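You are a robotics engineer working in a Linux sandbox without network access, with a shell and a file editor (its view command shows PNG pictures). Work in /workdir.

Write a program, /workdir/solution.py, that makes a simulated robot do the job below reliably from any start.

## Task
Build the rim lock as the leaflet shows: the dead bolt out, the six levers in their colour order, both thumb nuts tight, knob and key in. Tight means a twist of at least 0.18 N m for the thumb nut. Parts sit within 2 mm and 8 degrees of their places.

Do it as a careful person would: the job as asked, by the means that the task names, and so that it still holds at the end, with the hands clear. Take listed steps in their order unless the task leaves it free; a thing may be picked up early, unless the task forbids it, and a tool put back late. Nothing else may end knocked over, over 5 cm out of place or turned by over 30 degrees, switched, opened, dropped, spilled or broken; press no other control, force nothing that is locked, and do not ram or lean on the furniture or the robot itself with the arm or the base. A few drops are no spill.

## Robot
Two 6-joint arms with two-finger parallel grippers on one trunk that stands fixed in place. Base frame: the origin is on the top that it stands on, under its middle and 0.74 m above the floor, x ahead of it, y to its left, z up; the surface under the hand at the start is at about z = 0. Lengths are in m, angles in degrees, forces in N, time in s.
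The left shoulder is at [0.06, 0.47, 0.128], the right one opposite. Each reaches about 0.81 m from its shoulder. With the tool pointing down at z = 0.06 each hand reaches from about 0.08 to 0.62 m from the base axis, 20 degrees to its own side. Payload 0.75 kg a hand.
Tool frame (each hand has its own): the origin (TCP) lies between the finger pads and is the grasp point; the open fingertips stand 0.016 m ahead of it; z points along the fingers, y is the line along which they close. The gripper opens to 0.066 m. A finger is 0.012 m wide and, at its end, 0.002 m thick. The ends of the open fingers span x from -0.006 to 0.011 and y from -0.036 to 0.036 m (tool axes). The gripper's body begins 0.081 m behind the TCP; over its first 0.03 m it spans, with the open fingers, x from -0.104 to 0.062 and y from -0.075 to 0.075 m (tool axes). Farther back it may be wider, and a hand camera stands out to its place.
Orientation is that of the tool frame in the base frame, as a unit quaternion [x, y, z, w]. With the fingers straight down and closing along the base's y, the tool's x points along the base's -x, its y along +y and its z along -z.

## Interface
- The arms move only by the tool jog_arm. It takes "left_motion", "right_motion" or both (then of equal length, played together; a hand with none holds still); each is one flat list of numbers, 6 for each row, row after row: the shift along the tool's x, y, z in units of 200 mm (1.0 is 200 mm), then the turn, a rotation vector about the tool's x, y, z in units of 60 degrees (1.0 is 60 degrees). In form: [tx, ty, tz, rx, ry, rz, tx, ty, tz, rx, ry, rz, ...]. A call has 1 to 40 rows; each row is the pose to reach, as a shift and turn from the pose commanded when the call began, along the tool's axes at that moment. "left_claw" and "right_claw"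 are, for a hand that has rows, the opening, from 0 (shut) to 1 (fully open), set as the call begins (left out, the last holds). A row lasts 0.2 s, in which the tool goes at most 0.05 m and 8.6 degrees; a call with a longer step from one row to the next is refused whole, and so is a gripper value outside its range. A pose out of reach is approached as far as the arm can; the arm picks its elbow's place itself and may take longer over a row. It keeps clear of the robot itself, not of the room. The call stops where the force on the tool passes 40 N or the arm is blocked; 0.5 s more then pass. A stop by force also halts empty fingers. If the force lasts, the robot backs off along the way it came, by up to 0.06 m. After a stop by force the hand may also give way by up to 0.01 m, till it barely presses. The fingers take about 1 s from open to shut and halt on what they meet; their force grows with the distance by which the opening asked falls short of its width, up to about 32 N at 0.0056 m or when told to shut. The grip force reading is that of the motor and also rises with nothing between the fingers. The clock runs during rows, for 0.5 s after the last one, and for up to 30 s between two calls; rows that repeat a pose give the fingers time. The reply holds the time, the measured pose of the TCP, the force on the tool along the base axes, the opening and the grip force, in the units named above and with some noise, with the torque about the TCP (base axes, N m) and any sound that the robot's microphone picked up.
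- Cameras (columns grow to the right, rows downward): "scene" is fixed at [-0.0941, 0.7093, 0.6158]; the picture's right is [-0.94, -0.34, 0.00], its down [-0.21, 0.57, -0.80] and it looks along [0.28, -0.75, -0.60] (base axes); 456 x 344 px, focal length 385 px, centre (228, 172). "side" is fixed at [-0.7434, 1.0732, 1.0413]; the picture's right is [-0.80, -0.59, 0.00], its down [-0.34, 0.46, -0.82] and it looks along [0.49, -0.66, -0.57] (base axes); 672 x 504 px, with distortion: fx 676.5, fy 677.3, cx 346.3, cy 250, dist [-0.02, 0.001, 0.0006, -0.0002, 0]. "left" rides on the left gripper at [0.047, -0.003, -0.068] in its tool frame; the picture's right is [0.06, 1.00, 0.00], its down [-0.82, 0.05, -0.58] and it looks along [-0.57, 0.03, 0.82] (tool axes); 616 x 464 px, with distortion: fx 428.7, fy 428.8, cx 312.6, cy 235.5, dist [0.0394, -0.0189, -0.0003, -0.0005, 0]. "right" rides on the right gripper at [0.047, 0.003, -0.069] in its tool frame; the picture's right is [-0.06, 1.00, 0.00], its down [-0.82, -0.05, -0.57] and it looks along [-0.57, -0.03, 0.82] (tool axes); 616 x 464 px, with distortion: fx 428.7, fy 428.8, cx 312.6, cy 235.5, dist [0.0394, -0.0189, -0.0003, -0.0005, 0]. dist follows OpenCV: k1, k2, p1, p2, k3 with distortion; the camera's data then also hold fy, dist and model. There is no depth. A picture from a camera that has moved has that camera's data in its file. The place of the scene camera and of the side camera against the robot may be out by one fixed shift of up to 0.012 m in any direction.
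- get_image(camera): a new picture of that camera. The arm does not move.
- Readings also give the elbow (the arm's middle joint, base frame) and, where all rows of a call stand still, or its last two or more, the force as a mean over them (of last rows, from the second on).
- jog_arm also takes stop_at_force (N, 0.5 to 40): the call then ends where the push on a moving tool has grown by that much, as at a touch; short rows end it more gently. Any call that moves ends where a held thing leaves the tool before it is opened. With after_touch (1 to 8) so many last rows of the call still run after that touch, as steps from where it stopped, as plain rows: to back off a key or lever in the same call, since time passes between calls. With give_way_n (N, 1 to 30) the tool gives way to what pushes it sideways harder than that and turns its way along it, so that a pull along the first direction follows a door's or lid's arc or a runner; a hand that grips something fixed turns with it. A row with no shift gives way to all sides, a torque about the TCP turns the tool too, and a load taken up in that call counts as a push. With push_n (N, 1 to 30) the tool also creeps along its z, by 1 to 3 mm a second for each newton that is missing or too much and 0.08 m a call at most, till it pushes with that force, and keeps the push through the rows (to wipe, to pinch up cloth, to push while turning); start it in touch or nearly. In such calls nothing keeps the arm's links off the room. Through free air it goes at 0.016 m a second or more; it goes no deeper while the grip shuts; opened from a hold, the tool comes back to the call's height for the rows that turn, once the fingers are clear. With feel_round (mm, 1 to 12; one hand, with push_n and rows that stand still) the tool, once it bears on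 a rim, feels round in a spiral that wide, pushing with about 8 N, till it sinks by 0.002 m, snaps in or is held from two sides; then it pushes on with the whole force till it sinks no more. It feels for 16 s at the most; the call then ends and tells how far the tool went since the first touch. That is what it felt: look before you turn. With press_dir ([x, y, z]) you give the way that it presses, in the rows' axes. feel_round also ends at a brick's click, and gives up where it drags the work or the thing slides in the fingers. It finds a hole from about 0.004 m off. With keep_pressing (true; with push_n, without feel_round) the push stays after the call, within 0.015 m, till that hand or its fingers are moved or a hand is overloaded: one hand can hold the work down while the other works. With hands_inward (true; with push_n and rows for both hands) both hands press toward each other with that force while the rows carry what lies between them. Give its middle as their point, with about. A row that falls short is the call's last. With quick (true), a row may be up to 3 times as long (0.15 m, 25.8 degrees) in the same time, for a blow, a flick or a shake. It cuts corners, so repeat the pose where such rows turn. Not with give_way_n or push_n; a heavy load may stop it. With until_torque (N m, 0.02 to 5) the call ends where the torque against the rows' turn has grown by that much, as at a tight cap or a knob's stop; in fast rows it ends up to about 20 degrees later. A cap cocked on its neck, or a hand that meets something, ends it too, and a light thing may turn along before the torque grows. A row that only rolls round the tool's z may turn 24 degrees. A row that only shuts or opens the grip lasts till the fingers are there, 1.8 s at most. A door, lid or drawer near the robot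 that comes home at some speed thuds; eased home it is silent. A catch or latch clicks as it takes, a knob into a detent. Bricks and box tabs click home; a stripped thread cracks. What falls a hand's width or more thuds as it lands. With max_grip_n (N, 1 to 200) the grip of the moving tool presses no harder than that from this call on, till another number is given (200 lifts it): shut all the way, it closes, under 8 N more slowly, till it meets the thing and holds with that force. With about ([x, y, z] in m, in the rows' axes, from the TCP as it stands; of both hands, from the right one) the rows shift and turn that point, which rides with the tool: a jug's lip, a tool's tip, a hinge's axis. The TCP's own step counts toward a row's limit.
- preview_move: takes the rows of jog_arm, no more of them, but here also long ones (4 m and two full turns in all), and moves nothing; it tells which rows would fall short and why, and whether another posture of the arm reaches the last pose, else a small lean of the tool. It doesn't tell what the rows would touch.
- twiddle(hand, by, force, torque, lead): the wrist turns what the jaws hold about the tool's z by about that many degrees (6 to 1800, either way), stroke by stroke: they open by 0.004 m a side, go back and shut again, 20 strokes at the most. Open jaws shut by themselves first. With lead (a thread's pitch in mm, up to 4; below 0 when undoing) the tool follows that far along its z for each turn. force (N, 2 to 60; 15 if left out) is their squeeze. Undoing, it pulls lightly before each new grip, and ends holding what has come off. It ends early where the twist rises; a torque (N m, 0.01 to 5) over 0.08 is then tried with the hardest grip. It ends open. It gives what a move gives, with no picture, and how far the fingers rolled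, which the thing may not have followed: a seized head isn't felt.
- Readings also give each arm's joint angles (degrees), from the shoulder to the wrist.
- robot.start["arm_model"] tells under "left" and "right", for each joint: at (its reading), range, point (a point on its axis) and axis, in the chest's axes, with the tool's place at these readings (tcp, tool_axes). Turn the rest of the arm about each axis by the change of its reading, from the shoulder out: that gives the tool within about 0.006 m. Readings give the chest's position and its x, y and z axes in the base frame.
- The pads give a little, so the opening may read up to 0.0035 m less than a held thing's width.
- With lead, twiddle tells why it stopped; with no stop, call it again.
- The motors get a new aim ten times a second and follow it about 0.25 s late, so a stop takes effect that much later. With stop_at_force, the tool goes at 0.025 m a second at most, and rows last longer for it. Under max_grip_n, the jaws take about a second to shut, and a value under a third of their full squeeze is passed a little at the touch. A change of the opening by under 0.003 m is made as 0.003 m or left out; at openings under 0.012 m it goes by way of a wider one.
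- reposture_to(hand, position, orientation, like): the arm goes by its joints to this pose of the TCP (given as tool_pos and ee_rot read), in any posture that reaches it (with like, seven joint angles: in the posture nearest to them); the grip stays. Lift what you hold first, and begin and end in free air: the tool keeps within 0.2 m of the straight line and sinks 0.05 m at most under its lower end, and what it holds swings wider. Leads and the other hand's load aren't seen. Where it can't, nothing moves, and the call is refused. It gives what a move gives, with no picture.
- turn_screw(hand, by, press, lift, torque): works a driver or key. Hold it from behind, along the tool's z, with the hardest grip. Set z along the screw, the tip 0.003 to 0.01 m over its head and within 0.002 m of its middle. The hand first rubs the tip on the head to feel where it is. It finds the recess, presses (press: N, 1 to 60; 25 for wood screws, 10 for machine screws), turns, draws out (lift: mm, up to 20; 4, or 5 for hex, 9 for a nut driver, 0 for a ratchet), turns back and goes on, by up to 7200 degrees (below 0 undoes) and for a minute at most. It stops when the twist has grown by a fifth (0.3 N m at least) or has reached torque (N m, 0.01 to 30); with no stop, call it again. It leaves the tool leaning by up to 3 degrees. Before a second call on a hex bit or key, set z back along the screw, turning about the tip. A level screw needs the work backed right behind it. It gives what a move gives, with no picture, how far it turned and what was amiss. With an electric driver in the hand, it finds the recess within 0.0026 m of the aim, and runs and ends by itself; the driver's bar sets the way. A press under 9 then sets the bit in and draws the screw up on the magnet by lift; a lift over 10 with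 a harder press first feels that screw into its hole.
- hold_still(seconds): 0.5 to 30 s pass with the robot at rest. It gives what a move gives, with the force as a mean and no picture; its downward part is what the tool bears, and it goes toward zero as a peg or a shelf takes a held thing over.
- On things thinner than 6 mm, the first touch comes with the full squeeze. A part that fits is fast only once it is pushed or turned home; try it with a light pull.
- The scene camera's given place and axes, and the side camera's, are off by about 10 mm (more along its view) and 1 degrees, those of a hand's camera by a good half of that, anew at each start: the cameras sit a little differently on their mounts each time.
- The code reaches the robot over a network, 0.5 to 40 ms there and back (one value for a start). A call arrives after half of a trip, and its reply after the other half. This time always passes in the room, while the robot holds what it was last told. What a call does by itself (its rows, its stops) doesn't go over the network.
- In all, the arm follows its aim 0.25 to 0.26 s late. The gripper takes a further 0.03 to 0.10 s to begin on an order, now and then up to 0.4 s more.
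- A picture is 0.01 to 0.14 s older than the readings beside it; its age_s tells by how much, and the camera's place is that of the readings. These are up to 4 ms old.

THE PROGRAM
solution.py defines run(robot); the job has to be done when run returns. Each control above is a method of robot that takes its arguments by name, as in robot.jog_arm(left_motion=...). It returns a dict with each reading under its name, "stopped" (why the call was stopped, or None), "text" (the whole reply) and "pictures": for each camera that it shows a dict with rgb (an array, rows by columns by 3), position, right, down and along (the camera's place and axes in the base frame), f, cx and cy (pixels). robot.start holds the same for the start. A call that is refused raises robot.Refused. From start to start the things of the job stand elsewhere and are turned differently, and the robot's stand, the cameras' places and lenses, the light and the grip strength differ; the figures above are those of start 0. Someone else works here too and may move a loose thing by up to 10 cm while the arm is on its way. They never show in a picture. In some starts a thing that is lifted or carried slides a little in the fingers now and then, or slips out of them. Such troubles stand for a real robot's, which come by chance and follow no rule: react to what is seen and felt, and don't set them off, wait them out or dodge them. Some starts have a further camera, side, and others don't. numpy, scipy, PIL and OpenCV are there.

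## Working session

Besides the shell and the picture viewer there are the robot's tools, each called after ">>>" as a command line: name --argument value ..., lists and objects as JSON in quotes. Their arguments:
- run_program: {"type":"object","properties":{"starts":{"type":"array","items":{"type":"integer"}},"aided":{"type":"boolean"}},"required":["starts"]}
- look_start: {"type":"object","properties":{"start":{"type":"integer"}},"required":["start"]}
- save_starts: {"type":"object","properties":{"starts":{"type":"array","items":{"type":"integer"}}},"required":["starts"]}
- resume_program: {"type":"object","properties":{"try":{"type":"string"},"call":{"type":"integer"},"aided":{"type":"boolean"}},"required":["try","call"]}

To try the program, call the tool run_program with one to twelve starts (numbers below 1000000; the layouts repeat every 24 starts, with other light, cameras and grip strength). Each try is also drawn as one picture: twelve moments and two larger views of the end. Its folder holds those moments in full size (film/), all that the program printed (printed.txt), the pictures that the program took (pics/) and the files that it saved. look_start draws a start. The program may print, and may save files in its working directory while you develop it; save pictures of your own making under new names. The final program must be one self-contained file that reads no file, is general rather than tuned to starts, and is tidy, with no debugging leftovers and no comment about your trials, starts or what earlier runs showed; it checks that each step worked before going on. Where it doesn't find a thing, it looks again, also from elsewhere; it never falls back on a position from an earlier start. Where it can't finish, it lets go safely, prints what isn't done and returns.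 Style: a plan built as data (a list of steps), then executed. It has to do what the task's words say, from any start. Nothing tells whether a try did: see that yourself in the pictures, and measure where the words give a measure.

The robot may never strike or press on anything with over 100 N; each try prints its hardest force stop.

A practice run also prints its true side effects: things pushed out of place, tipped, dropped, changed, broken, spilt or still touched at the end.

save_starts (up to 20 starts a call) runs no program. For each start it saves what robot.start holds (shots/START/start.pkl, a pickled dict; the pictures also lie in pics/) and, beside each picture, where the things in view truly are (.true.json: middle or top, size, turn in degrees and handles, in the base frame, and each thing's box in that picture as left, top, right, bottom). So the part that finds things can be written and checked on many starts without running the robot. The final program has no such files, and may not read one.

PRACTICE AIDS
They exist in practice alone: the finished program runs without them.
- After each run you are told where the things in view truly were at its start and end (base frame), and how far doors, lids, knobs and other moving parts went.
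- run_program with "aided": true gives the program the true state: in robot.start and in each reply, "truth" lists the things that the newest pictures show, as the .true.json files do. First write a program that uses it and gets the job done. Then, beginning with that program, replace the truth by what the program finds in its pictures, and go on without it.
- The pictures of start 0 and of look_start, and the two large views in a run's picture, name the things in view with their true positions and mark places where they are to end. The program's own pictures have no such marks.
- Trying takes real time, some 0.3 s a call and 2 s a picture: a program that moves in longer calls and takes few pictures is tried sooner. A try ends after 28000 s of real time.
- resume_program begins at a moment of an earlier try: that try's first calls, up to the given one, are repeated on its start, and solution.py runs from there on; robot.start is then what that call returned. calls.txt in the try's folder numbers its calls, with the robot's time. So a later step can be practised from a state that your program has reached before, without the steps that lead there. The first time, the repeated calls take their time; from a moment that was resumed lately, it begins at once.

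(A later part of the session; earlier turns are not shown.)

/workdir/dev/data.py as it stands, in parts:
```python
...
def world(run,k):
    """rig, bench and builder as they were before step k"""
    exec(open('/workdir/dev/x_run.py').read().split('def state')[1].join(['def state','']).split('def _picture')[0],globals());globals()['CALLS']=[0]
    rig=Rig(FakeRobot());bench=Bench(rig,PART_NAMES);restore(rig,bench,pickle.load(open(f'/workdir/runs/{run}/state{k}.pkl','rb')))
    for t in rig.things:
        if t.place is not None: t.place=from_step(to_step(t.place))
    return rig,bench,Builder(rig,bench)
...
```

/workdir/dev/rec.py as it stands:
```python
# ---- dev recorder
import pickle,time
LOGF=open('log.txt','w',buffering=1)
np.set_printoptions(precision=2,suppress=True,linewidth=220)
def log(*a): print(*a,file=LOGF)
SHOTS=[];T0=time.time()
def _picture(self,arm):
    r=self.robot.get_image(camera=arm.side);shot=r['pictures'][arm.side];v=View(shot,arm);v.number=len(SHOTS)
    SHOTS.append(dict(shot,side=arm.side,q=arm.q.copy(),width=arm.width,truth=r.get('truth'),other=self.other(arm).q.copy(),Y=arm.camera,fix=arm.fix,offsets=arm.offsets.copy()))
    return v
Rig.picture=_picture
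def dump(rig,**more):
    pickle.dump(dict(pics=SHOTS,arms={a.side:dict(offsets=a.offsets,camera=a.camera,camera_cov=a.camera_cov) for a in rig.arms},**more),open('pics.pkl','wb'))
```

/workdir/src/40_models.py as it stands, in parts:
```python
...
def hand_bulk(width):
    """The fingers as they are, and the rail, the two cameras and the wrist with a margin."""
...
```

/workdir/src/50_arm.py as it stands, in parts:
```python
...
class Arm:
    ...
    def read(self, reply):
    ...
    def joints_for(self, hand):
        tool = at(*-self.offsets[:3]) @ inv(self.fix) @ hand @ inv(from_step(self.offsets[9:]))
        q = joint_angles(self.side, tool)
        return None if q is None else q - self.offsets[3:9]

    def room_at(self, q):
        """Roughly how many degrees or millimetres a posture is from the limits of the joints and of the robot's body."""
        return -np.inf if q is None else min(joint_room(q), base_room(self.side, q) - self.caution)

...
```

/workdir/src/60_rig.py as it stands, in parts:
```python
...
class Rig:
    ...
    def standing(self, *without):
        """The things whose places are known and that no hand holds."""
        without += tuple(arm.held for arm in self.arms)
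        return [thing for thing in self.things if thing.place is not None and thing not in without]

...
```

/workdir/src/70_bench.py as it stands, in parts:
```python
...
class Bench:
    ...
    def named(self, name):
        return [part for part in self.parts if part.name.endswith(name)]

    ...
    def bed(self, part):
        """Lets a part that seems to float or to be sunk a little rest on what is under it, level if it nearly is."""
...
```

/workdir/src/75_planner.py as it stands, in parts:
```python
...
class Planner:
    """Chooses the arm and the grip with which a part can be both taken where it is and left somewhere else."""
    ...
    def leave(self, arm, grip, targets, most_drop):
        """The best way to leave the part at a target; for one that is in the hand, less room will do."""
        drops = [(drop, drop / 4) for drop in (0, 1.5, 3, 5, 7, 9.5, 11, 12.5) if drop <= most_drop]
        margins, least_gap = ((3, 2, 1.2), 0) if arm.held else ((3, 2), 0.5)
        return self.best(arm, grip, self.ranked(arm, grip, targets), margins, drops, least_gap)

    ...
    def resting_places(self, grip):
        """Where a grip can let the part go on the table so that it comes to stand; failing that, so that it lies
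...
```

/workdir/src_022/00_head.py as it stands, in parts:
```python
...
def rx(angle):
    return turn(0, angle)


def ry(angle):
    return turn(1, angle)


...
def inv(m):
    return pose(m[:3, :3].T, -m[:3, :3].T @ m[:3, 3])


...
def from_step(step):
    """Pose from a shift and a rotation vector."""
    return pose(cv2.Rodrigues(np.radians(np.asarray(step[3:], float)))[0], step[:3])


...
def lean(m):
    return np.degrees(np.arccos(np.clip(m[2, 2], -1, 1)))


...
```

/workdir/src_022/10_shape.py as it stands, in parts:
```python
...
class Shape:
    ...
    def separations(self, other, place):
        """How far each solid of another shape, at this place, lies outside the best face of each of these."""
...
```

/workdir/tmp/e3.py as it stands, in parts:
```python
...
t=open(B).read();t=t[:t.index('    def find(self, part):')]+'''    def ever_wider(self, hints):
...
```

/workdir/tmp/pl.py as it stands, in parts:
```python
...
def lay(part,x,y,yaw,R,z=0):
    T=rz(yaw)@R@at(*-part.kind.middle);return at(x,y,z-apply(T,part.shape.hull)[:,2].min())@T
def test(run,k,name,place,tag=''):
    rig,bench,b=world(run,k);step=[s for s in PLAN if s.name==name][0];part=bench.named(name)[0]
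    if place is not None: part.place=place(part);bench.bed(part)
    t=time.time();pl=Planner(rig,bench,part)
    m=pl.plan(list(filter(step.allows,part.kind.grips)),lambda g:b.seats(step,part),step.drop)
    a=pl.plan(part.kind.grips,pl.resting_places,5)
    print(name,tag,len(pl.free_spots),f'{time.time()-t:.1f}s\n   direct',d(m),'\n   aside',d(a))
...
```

```bash
cd /workdir && sed -i 's/part.place=place(part);bench.bed/part.place=place(part);part.cov=np.eye(6);bench.bed/' tmp/pl.py && python3 tmp/pl.py 2>&1 | sed "s/np.float64//g; s/[()',]//g; s/array//g" | paste - - - | sed 's/[ \t][ \t]*/ /g' | cut -c1-260
```

```text
key bush 8 13.4s direct None aside None
follower 8 1.0s direct None aside None
follower 8 0.9s direct right 2.2 take 30.5 0 tilt 11 leave 22.5 0 tilt 10 lean 0 [211. -15.] aside right 1.8 take 30.5 0 tilt 11 leave 22.5 0 tilt 10 lean 0 [311. 11.]
latch 4 0.6s direct left 3.9 take 40 0 tilt 0 leave 30 9.5 tilt 0 lean 0 [91. 39.] aside left 0.2 take 40 0 tilt 0 leave 32 0 tilt 0 lean 0 [280. 15.]
red lever flat 10 5 1.9s direct left 4.8 take 38 2 tilt 0 leave 30 1.5 tilt 0 lean 0 [177. 27.] aside right 7.2 take 38 2 tilt 0 leave 30 5 tilt 0 lean 0 [328. 33.]
red lever flat 130 5 1.5s direct right 5.6 take 38 2 tilt 0 leave 30 1.5 tilt 0 lean 0 [177. 27.] aside right 7.3 take 38 2 tilt 0 leave 30 5 tilt 0 lean 0 [292. 33.]
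red lever flat 250 5 1.9s direct right 5.6 take 38 2 tilt 0 leave 30 1.5 tilt 0 lean 0 [177. 27.] aside left 7.9 take 38 2 tilt 0 leave 30 5 tilt 0 lean 0 [292. 33.]
red lever flipped 10 5 1.8s direct None aside right 47.2 take 38 2 tilt 0 leave 30 5 tilt 0 lean 180 [328. 33.]
red lever flipped 130 5 1.2s direct None aside right 47.3 take 38 2 tilt 0 leave 30 5 tilt 0 lean 180 [292. 33.]
red lever flipped 250 5 1.7s direct None aside left 41.3 take 38 2 tilt 45 leave 30 0 tilt 47 lean 88 [310. 17.]
latch flipped 10 3 0.7s direct None aside left 45.6 take 40 0 tilt 0 leave 32 0 tilt 0 lean 180 [310. 15.]
latch flipped 130 3 0.8s direct None aside None
latch flipped 250 3 0.7s direct None aside right 45.4 take 40 0 tilt 0 leave 32 0 tilt 0 lean 180 [310. 15.]
latch side 10 3 1.0s direct None aside left 14.6 take 31.5 0 tilt 0 leave 23.5 0 tilt 46 lean 44 [299. 135.]
latch side 130 3 1.2s direct None aside right 15.7 take 22.5 0 tilt 0 leave 23.5 0 tilt 46 lean 44 [295. 139.]
latch side 250 3 0.8s direct None aside right 14.4 take 31.5 0 tilt 0 leave 23.5 0 tilt 46 lean 44 [295. 139.]
dead bolt flipped 10 3 0.7s direct None aside right 46.6 take 35.4 0 tilt 0 leave 27.4 0 tilt 0 lean 180 [310. 15.]
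dead bolt flipped 130 3 0.9s direct None aside right 46.7 take 35.4 0 tilt 0 leave 27.4 0 tilt 0 lean 180 [310. 15.]
dead bolt flipped 250 3 0.8s direct None aside None
dead bolt side 10 3 1.3s direct None aside left 15.4 take 31.5 0 tilt 0 leave 23.5 0 tilt 46 lean 44 [310. 12.]
dead bolt side 130 3 1.3s direct None aside left 15.0 take 31.5 0 tilt 0 leave 23.5 0 tilt 46 lean 44 [310. 12.]
dead bolt side 250 3 0.7s direct None aside None
packing washer 10 8 2.7s direct right 5.2 take 30 2 tilt 0 leave 22 0 tilt 0 lean 0 [177. 27.] aside left 5.4 take 30 2 tilt 0 leave 22 3 tilt 0 lean 0 [310. 15.]
packing washer 130 8 2.5s direct right 5.2 take 30 2 tilt 0 leave 22 0 tilt 0 lean 0 [177. 27.] aside left 5.4 take 30 2 tilt 0 leave 22 3 tilt 0 lean 0 [310. 15.]
packing washer 250 8 2.2s direct right 5.2 take 30 2 tilt 0 leave 22 0 tilt 0 lean 0 [177. 27.] aside left 5.4 take 30 2 tilt 0 leave 22 3 tilt 0 lean 0 [310. 15.]
key lying 10 5 0.6s direct None aside None
key lying 130 5 0.8s direct None aside None
key lying 250 5 0.8s direct None aside None
key lying 10 5 0.9s direct None aside None
key lying 130 5 0.7s direct None aside None
key lying 250 5 0.8s direct None aside None
thumb nut flipped 10 8 4.2s direct None aside left 34.7 take 38.9 0 tilt 40 leave 30.9 0 tilt 52 lean 88 [310. 21.]
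thumb nut flipped 130 8 5.4s direct None aside left 34.7 take 38.9 0 tilt 40 leave 30.9 0 tilt 52 lean 88 [310. 21.]
thumb nut flipped 250 8 5.3s direct None aside left 34.7 take 38.9 0 tilt 40 leave 30.9 0 tilt 52 lean 88 [310. 21.]
follower flipped 10 8 6.4s direct None aside left 42.5 take 30.5 0 tilt 0 leave 22.5 1.5 tilt 0 lean 180 [313. 12.]
follower flipped 130 8 6.5s direct None aside left 41.8 take 30.5 2 tilt 30 leave 22.5 5 tilt 62 lean 88 [312. 25.]
follower flipped 250 8 8.8s direct None aside left 42.4 take 30.5 0 tilt 0 leave 22.5 1.5 tilt 0 lean 180 [312. 12.]
cover 10 3 0.7s direct left 0.2 take 42 0 tilt 0 leave 34 0 tilt 0 lean 0 [183. -7.] aside left 4.4 take 42 0 tilt 0 leave 34 0 tilt 0 lean 0 [310. 15.]
cover 130 3 1.4s direct left 2.6 take 42 0 tilt 0 leave 34 0 tilt 0 lean 0 [183. -7.] aside right 6.4 take 42 0 tilt 0 leave 34 0 tilt 0 lean 0 [310. 15.]
cover 250 3 0.7s direct right 0.1 take 42 0 tilt 0 leave 34 0 tilt 0 lean 0 [183. -7.] aside right 4.3 take 42 0 tilt 0 leave 34 0 tilt 0 lean 0 [310. 15.]
latch spring 10 8 0.8s direct right 0.6 take 23 0 tilt 0 leave 15 0 tilt 12 lean 12 [211. 25.] aside left 1.0 take 23 0 tilt 0 leave 15 0 tilt 0 lean 0 [310. 15.]
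latch spring 130 8 0.9s direct left 1.4 take 14.0 0 tilt 0 leave 15 0 tilt 12 lean 12 [211. 25.] aside left 1.7 take 14.0 0 tilt 0 leave 15 0 tilt 0 lean 0 [310. 15.]
latch spring 250 8 0.8s direct right 0.5 take 23 0 tilt 0 leave 15 0 tilt 12 lean 12 [211. 25.] aside left 1.0 take 23 0 tilt 0 leave 15 0 tilt 0 lean 0 [310. 15.]
```

```bash
cd /workdir && cat > tmp/pl2.py <<'E'
exec(open('/workdir/tmp/pl.py').read().split("if __name__")[0])
def why(pl,arm,g,H):
    room=pl.rooms[arm];own=[t.name for t in pl.rig.standing(pl.part) for c in t.shape.corners]+['other']*30;hb=hand_bulk(g.width+5)
    S=np.maximum(room.separations(hb,H),hb.separations(room,inv(H)).T);i,j=np.unravel_index(S.argmin(),S.shape)
    return f'{S.min():.1f} {own[i]}/{j}'
def dbg(run,k,name,place,sel=lambda g:True):
    rig,bench,b=world(run,k);part=bench.named(name)[0];part.place=place(part);part.cov=np.eye(6);bench.bed(part);pl=Planner(rig,bench,part);print(name,len(part.kind.grips))
    for g in part.kind.grips:
      if not sel(g): continue
      hs=[part.place@tw@g.place for tw in part.kind.twins];hs=sorted(hs,key=lambda H:-lean(H))[:2]
      if lean(hs[0])<122: continue
      for arm in rig.arms:
        r=pl.resting_places(g);lv=pl.leave(arm,g,r,7)
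        print('  ',arm.side,'pitch',round(g.pitch),g.place[:3,3].round(),[(round(180-lean(H)),round(float(arm.room_at(arm.joints_for(H))),0) if arm.joints_for(H) is not None else None,why(pl,arm,g,H)) for H in hs],'leave',lv and (round(float(lv.cost),1),round(lean(lv.place)),lv.short))
if __name__=='__main__':
  dbg('022_start4',7,'key bush',lambda p:from_step([267.09,-340.51,5.27,4.94,122.13,130.91]),lambda g:20<abs(g.pitch)<75)
  dbg('022_start0',1,'red lever',lambda p:lay(p,300,-10,10,rx(180)),lambda g:g.cost==3)
  dbg('022_start0',13,'key',lambda p:lay(p,300,-10,10,ry(90)))
E
python3 tmp/pl2.py | sed "s/[()',]//g" | cut -c1-150
```

```text
key bush 36
   left pitch -70 [-14.   0.   6.] [16 None -4.2 peg strip/1 22 None -17.8 other/16] leave 8.7 28 0
   right pitch -70 [-14.   0.   6.] [16 34.0 -4.2 peg strip/1 22 11.0 -4.7 peg strip/8] leave 9.5 28 0
   left pitch -60 [-14.   0.   9.] [26 None -5.2 peg strip/1 30 None -5.8 peg strip/9] leave 5.2 28 0
   right pitch -60 [-14.   0.   9.] [26 27.0 -5.2 peg strip/1 30 7.0 -5.8 peg strip/9] leave 5.2 28 0
   left pitch -50 [-13.   0.  11.] [36 None -6.9 knob/14 39 None -16.0 knob/14] leave 4.4 20 0
   right pitch -50 [-13.   0.  11.] [36 23.0 -6.9 knob/14 39 4.0 -16.0 knob/14] leave 4.5 20 0
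   left pitch -40 [-12.   0.  13.] [46 None -23.5 knob/14 48 None -11.0 knob/14] leave 3.5 12 1.5
   right pitch -40 [-12.   0.  13.] [46 19.0 -23.5 knob/14 48 35.0 -11.0 knob/14] leave 3.6 12 1.5
   left pitch -30 [-10.   0.  15.] [56 None -36.0 knob/14 57 None -26.6 knob/14] leave 2.5 12 0
   right pitch -30 [-10.   0.  15.] [56 17.0 -36.0 knob/14 57 31.0 -26.6 knob/14] leave 2.4 12 0
   left pitch 30 [ 4.  0. 19.] [56 None -43.8 peg strip/17 57 None -50.3 peg strip/17] leave 2.3 12 0
   right pitch 30 [ 4.  0. 19.] [56 35.0 -43.8 peg strip/17 57 31.0 -50.3 peg strip/17] leave 2.3 12 0
   left pitch 40 [ 6.  0. 18.] [46 None -29.1 knob/14 48 None -24.8 peg strip/17] leave 3.5 12 1.5
   right pitch 40 [ 6.  0. 18.] [46 42.0 -29.1 knob/14 48 37.0 -24.8 peg strip/17] leave 3.5 12 1.5
   left pitch 50 [ 8.  0. 17.] [36 None -13.1 knob/14 39 None -8.2 peg strip/9] leave 4.3 20 0
   right pitch 50 [ 8.  0. 17.] [36 50.0 -13.1 knob/14 39 44.0 -8.2 peg strip/9] leave 4.3 20 0
   left pitch 60 [10.  0. 15.] [26 None -6.2 peg strip/8 30 None -6.7 peg strip/8] leave 5.0 28 0
   right pitch 60 [10.  0. 15.] [26 51.0 -6.2 peg strip/8 30 50.0 -6.7 peg strip/8] leave 5.0 28 0
   left pitch 70 [12.  0. 13.] [16 None -5.1 peg strip/8 22 None -6.2 peg strip/8] leave 7.0 28 0
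   right pitch 70 [12.  0. 13.] [16 46.0 -5.1 peg strip/8 22 54.0 -6.2 peg strip/8] leave 7.0 28 0
red lever 24
   left pitch 125 [63.  0. -6.] [55 None -95.2 leaflet/16] leave 13.9 72 0
   right pitch 125 [63.  0. -6.] [55 None -95.2 leaflet/16] leave 13.9 72 0
   left pitch -125 [ 59.  -0. -12.] [55 None -88.8 leaflet/16] leave 13.9 72 0
   right pitch -125 [ 59.  -0. -12.] [55 None -88.8 leaflet/16] leave 13.8 72 0
   left pitch 130 [62.  0. -7.] [50 None -77.0 leaflet/16] leave 15.1 72 0
   right pitch 130 [62.  0. -7.] [50 None -77.0 leaflet/16] leave 15.1 72 0
   left pitch -130 [ 57.  -0. -13.] [50 None -70.3 leaflet/16] leave 15.0 72 0
   right pitch -130 [ 57.  -0. -13.] [50 None -70.3 leaflet/16] leave 17.3 72 7
   left pitch 135 [61.  0. -9.] [45 None -85.6 leaflet/17] leave 16.6 72 0
   right pitch 135 [61.  0. -9.] [45 None -85.6 leaflet/17] leave 16.8 72 0
   left pitch -135 [ 56.  -0. -14.] [45 None -50.9 leaflet/16] leave 18.1 72 7
   right pitch -135 [ 56.  -0. -14.] [45 None -50.9 leaflet/16] leave 21.0 72 7
   left pitch 140 [ 60.   0. -10.] [40 -3.0 -91.1 leaflet/17] leave 18.0 72 0
   right pitch 140 [ 60.   0. -10.] [40 None -91.1 leaflet/17] leave 18.5 72 0
   left pitch -140 [ 55.  -0. -15.] [40 1.0 -30.6 leaflet/16] leave 32.6 88 0
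   right pitch -140 [ 55.  -0. -15.] [40 None -30.6 leaflet/16] leave 34.2 88 5
   left pitch -125 [  5.   0. -12.] [55 23.0 -20.4 knob/13] leave 13.9 72 0
   right pitch -125 [  5.   0. -12.] [55 35.0 -20.4 knob/13] leave 16.8 72 0
   left pitch 125 [ 1. -0. -6.] [55 22.0 -39.6 jig/17] leave 14.0 72 0
   right pitch 125 [ 1. -0. -6.] [55 34.0 -39.6 jig/17] leave 14.3 72 0
   left pitch -130 [  7.   0. -13.] [50 25.0 -20.4 knob/13] leave 16.9 72 7
   right pitch -130 [  7.   0. -13.] [50 36.0 -20.4 knob/13] leave 20.0 72 7
   left pitch 130 [ 2. -0. -7.] [50 24.0 -31.3 case/17] leave 15.2 72 0
   right pitch 130 [ 2. -0. -7.] [50 36.0 -31.3 case/17] leave 15.5 72 0
   left pitch -135 [  8.   0. -14.] [45 26.0 -20.4 knob/13] leave 31.6 88 0
   right pitch -135 [  8.   0. -14.] [45 38.0 -20.4 knob/13] leave 33.3 88 5
   left pitch 135 [ 3. -0. -9.] [45 25.0 -26.6 case/17] leave 16.6 72 0
   right pitch 135 [ 3. -0. -9.] [45 37.0 -26.6 case/17] leave 17.1 72 0
   left pitch -140 [  9.   0. -15.] [40 27.0 -20.4 knob/13] leave 32.6 88 0
   right pitch -140 [  9.   0. -15.] [40 38.0 -20.4 knob/13] leave 35.2 88 1.5
   left pitch 140 [  4.  -0. -10.] [40 27.0 -20.8 case/17] leave 18.0 72 0
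   right pitch 140 [  4.  -0. -10.] [40 38.0 -20.8 case/17] leave 18.5 72 0
key 12
   left pitch -45 [-15.   0.  55.] [45 2.0 -44.7 leaflet/16] leave 5.3 8 0
   right pitch -45 [-15.   0.  55.] [45 None -44.7 leaflet/16] leave 5.3 8 0
   left pitch 45 [-10.  -0.  60.] [45 -1.0 -87.2 leaflet/17] leave 5.3 8 0
   right pitch 45 [-10.  -0.  60.] [45 None -87.2 leaflet/17] leave 5.2 8 0
   left pitch -40 [-14.   0.  56.] [50 None -64.0 leaflet/16] leave 4.5 8 0
   right pitch -40 [-14.   0.  56.] [50 None -64.0 leaflet/16] leave 4.5 8 0
   left pitch 40 [-8. -0. 61.] [50 None -74.8 leaflet/17] leave 4.4 8 0
   right pitch 40 [-8. -0. 61.] [50 None -74.8 leaflet/17] leave 4.4 8 0
```

```bash
cd /workdir && wc -l src/* dev/*.py && cat mk.sh && ls runs | tail -30
```

```text
   102 src/00_head.py
   133 src/10_shape.py
   131 src/20_picture.py
    63 src/25_chart.py
    55 src/30_kin.py
   197 src/40_models.py
   199 src/50_arm.py
   107 src/52_view.py
    39 src/55_calib.py
   141 src/60_rig.py
   119 src/65_kinds.py
   330 src/70_bench.py
   107 src/75_planner.py
   175 src/80_fitter.py
   267 src/85_builder.py
    57 src/90_plan.py
    16 src/95_run.py
    31 dev/base0.py
    17 dev/cal0.py
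   128 dev/data.py
     2 dev/ed.py
    44 dev/explore.py
    44 dev/kin.py
    90 dev/lib.py
    11 dev/pv.py
    13 dev/rec.py
    78 dev/rig0.py
    14 dev/sm.py
     8 dev/tx.py
    31 dev/x_calib.py
    38 dev/x_ctl.py
    37 dev/x_ctl2.py
    36 dev/x_ctl3.py
    27 dev/x_fric.py
    34 dev/x_nut.py
    36 dev/x_parts.py
    21 dev/x_prev.py
    55 dev/x_run.py
    34 dev/x_survey.py
  3067 total
#!/bin/bash
# mk.sh LAST [run step]
cd /workdir
cat src/*.py dev/rec.py dev/x_run.py > solution.py
echo "LAST=$1" >> solution.py
if [ -n "$2" ]; then echo "RESUME=('$2',$3)" >> solution.py; grep "==== step $3 " runs/$2/log.txt; else echo "RESUME=None" >> solution.py; fi
python3 -c "import ast;ast.parse(open('solution.py').read())"
011_start13
011_start20
011_start8
012_start1
013_start1
013_start12
013_start13
013_start16
013_start17
013_start19
013_start20
013_start22
013_start23
013_start4
013_start6
013_start9
014_start0
015_start0
016_start0
017_start0
018_start0
019_start0
020_start0
021_start0
022_start0
022_start1
022_start13
022_start16
022_start4
022_start6
```

```bash
cd /workdir && cat src/65_kinds.py src/75_planner.py
```

```text
# ---------------------------------------------------------------- the kinds of parts

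class Grip:
    """Where the hand is in a part's axes, how wide the part is there, how little that is liked,
    and how far the part may lean when it is let go and yet come to stand."""

    def __init__(self, place, width, cost=0.0, topple=8):
        self.place, self.width, self.cost, self.topple = place, width, cost, topple
        self.pitch = np.degrees(np.arctan2(-place[2, 0], -place[2, 2]))  # of the part's foot toward the camera


def grips(point, width, depth, turns, pad=PAD_MIDDLE, **how):
    """Grips on a point of a part that lies this far behind the fingertips, turned so from straight down."""
    return [Grip(at(*point) @ turned @ rx(180) @ at(-pad, 0, depth - FINGER_TIP), width, **how) for turned in turns]


def spins(step):
    return [rz(angle) for angle in range(0, 360, step)]


def pitched(pitches, step=360):
    return [spin @ ry(pitch) for spin in spins(step) for pitch in pitches]


def slanted(*angles):
    """The hand leans toward the part's x, with its camera on either side."""
    return [ry(angle) @ spin for angle in angles for spin in spins(180)]


def bar_grips(x, z, width, depth, end):
    """Grips on a bar 17.5 high: from above, and to right it from its back or from a side."""
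    found = grips((x, 0, z), width, depth, slanted(0)) + grips((x, 0, 6), width, 2, slanted(180), cost=3)
    found += grips((end, 0, 8.75), width, 3, slanted(*OVERTURNED), cost=3, topple=68)
    for side in (1, -1):
        found += grips((x + 3, -6 * side, 8.75), 17.5, 3, [rx(90 * side) @ spin for spin in spins(180)], cost=3, topple=46)
    return found


def lever_grips():
    found = grips((49, 0, 1.25), 24, 2.5, slanted(0, 180)) + grips((14, 0, 1.25), 24, 2.5, slanted(0, 180), cost=1)
    for x, side in ((46, 1), (18, -1)):
        found += grips((x, 0, 1.25), 24, -1.5, slanted(*np.multiply(side, OVERTURNED)), cost=3, topple=72)
    return found


class Rest:
    """A way for a part to lie, at any heading: by itself, or leaning on something."""

    def __init__(self, tilt=0, rolls=(0,), period=360, leaning=False):
        self.poses, self.period, self.leaning = [rx(tilt) @ rz(roll) for roll in rolls], period, leaning

    def turns(self, size):
        return [rz(yaw) @ tilted for tilted in self.poses for yaw in np.arange(0, self.period, min(15, 450 / size))]


def leaning(tilts, rolls=(0,)):
    return [Rest(tilt, rolls, leaning=True) for tilt in tilts]


class Kind:
    """A shape with its grips, the ways it may lie, the turns that leave it as it is, and a patch of its colour."""

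    def __init__(self, shape, grips, tint, rests, twins=(np.eye(4),), patch=None, plain=0.45, blind=()):
        self.shape, self.tint, self.twins, self.rests = shape, np.array(tint), twins, rests
        self.blind = blind  # turns that hardly show from above
        self.plain = plain  # how well it matches a picture at the least
        self.grips = [grip for grip in grips if shape.gap(hand_bulk(grip.width + 2), grip.place) > 0]
        self.patch = shape.corners[0] if patch is None else patch
        self.size = np.linalg.norm(np.ptp(shape.hull, axis=0))
        self.middle = (shape.hull.min(axis=0) + shape.hull.max(axis=0)) / 2
        self.round = len(twins) >= 24


class Part(Thing):
    def __init__(self, name, kind):
        super().__init__(name, kind.shape)
        self.kind, self.cov, self.grip = kind, None, None
        self.sure = False  # whether it is still thought to lie at its place


LEVER_TINTS = {"red": (0.95, -0.1, -0.35), "white": (0.05, -0.05, 0.55), "blue": (-0.35, 0.55, 0),
               "black": (0.05, 0, -0.5), "green": (-0.75, -0.5, 0.15), "purple": (0.45, 0.55, -0.15)}
ANY_PITCH, OVERTURNED, ANY_SIDE = range(-180, 180, 10), (125, 130, 135, 140), (0, 90, 180, 270)


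def kinds():
    def flips(height):
        return spins(15) + [spin @ at(0, 0, height) @ rx(180) for spin in spins(15)]

    lever, patch = (lever_shape(), lever_grips()), np.c_[rectangle(10, 19, -8, 8), np.full(4, LEVER_THICKNESS)]
    flat = [Rest(), Rest(180)] + leaning((20, 160), ANY_SIDE)
    bar = flat + [Rest(90, (0, 180))]
    hub = [grip for spin in spins(15) for grip in grips((*FOLLOWER_HOLE, 9), 28, 3.5, [spin], cost=3 * abs(spin[0, 1]))]
    return {
        **{colour + " lever": Kind(*lever, tint, flat, patch=patch) for colour, tint in LEVER_TINTS.items()},
        "dead bolt": Kind(dead_bolt_shape(), bar_grips(29, 14.5, 21.4, 3, 50), (0, 0, 0), bar),
        "key bush": Kind(ring_shape(6.96, 2.3, 0, 8.5), grips((0, 0, 5), 13.9, 2.5, pitched(ANY_PITCH), topple=30),
                         (0.7, -0.6, -0.3), [Rest(period=1), Rest(90, period=180)] + leaning([50]), flips(8.5)),
        "packing washer": Kind(ring_shape(8, 3.34, 0, 2.5), grips((0, 0, 1.25), 16, 2, pitched([0])), (0, 0, 0),
                               [Rest(period=1)] + leaning([30]), flips(2.5)),
        "latch": Kind(latch_shape(), bar_grips(15, 16, 26, 2.2, 18), (0.2, -1, 0), bar),
        "latch spring": Kind(spring_shape(), grips((0, 0, 0), 9, 2, pitched([0])), (0, 0, 0),
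                             [Rest(period=180)] + leaning([25], [90]),
                             [spin @ rx(roll) for spin in spins(180) for roll in (0, -12, 12)], plain=0.3),
        "follower": Kind(follower_shape(), grips((0, 0, 18), 16.5, 3, pitched(ANY_PITCH, 15)), (-0.05, 0.05, 0),
                         [Rest(), Rest(180), Rest(90, [4]), Rest(90, [176]), Rest(120, [90])]
                         + leaning([90], (45, 90, 135)) + leaning([60], (0, 90, 180))),
        "cover": Kind(cover_shape(), hub, (0, 0, 0), [Rest()] + leaning([15], ANY_SIDE)),
        "thumb nut": Kind(nut_shape(), grips((0, 0, 8), 24.9, 3, pitched(ANY_PITCH), pad=0, topple=35), (0.2, -1, 0),
                          [Rest(period=1), Rest(180, period=1), Rest(90)] + leaning((30, 60, 120, 150)), spins(15)),
        "key": Kind(key_shape(), grips((0, 0, 48), 4.1, 5, [rz(90) @ turned for turned in pitched((0, 15), 180)])
                    + grips((0, 0, 45.5), 27.8, -0.7, slanted(-45, -40, 40, 45), cost=1), (0, 0, 0),
                    [Rest(), Rest(90, (90, -90))] + leaning((70, 110), (90, -90))),
        "knob": Kind(knob_shape(), grips((0, 0, 58), 39.8, 4, pitched(range(-36, 60, 12), 15)), (0, 0, -1),
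                     [Rest(period=90), Rest(73, (0, 45))] + leaning((60, 85)), spins(90),
                     blind=[rz(angle) for angle in (-30, -15, 15, 30, 45)]),
    }




# ---------------------------------------------------------------- choosing grips

HOVER = 35  # from so far back the hand looks at what it is about to take
Reach = collections.namedtuple("Reach", "cost place opening short")  # the part, turned to suit the grip; the hand stays short
Move = collections.namedtuple("Move", "cost arm grip take leave")


def posture_cost(arm, hand):
    """How awkward a pose of the hand is; None if the arm cannot work there."""
    tilt = 180 - lean(hand)
    q = arm.joints_for(hand) if tilt < 72 else None
    room = arm.room_at(q)
    if room < 4 or arm.room_at(arm.joints_for(raised(hand, 45))) < 2:
        return None
    return (tilt / 30) ** 2 + max(0, 1 - room / 25) + (max(0, 70 - q[2]) / 30) ** 2 + abs(q[5]) / 400


class Planner:
    """Chooses the arm and the grip with which a part can be both taken where it is and left somewhere else."""

    def __init__(self, rig, bench, part):
        self.rig, self.bench, self.part = rig, bench, part
        self.rooms = {arm: rig.room(arm, part) for arm in rig.arms}

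    def ranked(self, arm, grip, places):
        costs = [(posture_cost(arm, place @ grip.place), extra, place) for extra, place in places]
        return sorted([(cost + extra, place) for cost, extra, place in costs if cost is not None], key=lambda c: c[0])

    def best(self, arm, grip, ranked, margins, shorts, least_gap=0.5):
        """The cheapest of the ranked places at which the hand has room, opened by a margin and short by a height."""
        room, best = self.rooms[arm], None
        for cost, place in ranked:
            for (k, margin), (short, extra) in itertools.product(enumerate(margins), shorts):
                opening, hand = min(FULL_OPENING, grip.width + 2 * margin), raised(place, short) @ grip.place
                least = cost + 0.4 * k + extra
                if best and least >= best.cost:
                    continue
                gap = room.gap(hand_bulk(opening), hand)
                total = least + 0.5 * max(0, 3 - gap)
                if gap > least_gap and (not best or total < best.cost):
                    ways = raised(hand, 15), raised(hand, 40), hand @ at(0, 0, -HOVER)
                    if all(room.gap(hand_bulk(opening), way) > least_gap for way in ways):
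                        best = Reach(total, place, opening, short)
        return best

    def leave(self, arm, grip, targets, most_drop):
        """The best way to leave the part at a target; for one that is in the hand, less room will do."""
        drops = [(drop, drop / 4) for drop in (0, 1.5, 3, 5, 7, 9.5, 11, 12.5) if drop <= most_drop]
        margins, least_gap = ((3, 2, 1.2), 0) if arm.held else ((3, 2), 0.5)
        return self.best(arm, grip, self.ranked(arm, grip, targets), margins, drops, least_gap)

    def plan(self, grips, targets, most_drop):
        """The best Move, or None; targets gives (cost, place) for all places where a grip may leave the part."""
        sources, options, best = [(0, self.part.place @ twin) for twin in self.part.kind.twins], [], None
        for arm, grip in itertools.product(self.rig.arms, grips):
            takes = self.ranked(arm, grip, sources)
            places = takes and targets(grip)
            if places:
                options.append((grip.cost + takes[0][0] + min(cost for cost, _ in places), arm, grip, takes, places))
        for least, arm, grip, takes, places in sorted(options, key=lambda option: option[0]):
            if best and least >= best.cost:
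                break
            take = self.best(arm, grip, takes, (7, 4.5, 2.5), [(0, 0), (1, 1.5), (2, 3)])
            leave = take and self.leave(arm, grip, places, most_drop)
            if leave and (not best or grip.cost + take.cost + leave.cost < best.cost):
                best = Move(grip.cost + take.cost + leave.cost, arm, grip, take, leave)
        return best

    def free_spots(self):
        """Points on the table between the boards that are far from everything, as (cost, point)."""
        fixed, reach = [self.bench.jig, *self.bench.boards], self.part.kind.size / 2
        table = ConvexHull(np.vstack([apply(thing.place, thing.shape.hull)[:, :2] for thing in fixed])).equations
        post, spots = Shape().rod(0, 0, 0.5, 1, 40), []
        for x, y in itertools.product(range(100, 401, 15), range(-330, 331, 15)):
            if (table @ (x, y, 1)).max() < -10:
                gap = min(thing.shape.gap(post, inv(thing.place) @ at(x, y, 0)) for thing in self.rig.standing(self.part)[1:])
                spots.append((max(0, 50 - gap + reach) / 15 + np.hypot(x - 260, y) / 300, gap, (x, y)))
        chosen = []
        for cost, gap, point in sorted(spots):
            if gap > 0.7 * reach + 8 and all(np.hypot(*np.subtract(point, p)) > 50 for _, p in chosen):
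                chosen.append((cost, point))
        return chosen[:8]

    def resting_places(self, grip):
        """Where a grip can let the part go on the table so that it comes to stand; failing that, so that it lies
        a quarter turn nearer to that, or as it did before."""
        kind, back = self.part.kind, -grip.place[:3, 2]
        slant, before = np.degrees(np.arccos(np.clip(back[2], -1, 1))), lean(self.part.place)

        def tipped(angle):
            return ry(-angle) @ rz(-np.degrees(np.arctan2(back[1], back[0]))) @ at(*-kind.middle)

        options = [(angle / 12, angle, 0) for angle in range(0, grip.topple + 1, 4) if angle < slant + 2]
        options += [(25, 88, 88)] * int(before > 115) + [(40, before, before)]
        options = sorted((cost + ((slant - angle) / 30) ** 2, angle, end) for cost, angle, end in options
                         if abs(slant - angle) < 70)
        places = []
        for cost, angle, end in options[:4]:
            low = kind.shape.hull[apply(tipped(angle), kind.shape.hull)[:, 2].argmin()]
            pivoted = at(*(apply(tipped(end), low) * (1, 1, 0) - apply(tipped(angle), low))) @ tipped(angle)
            places += [(cost + extra, at(*point, 0) @ spin @ pivoted) for extra, point in self.free_spots for spin in spins(45)]
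        return places
```

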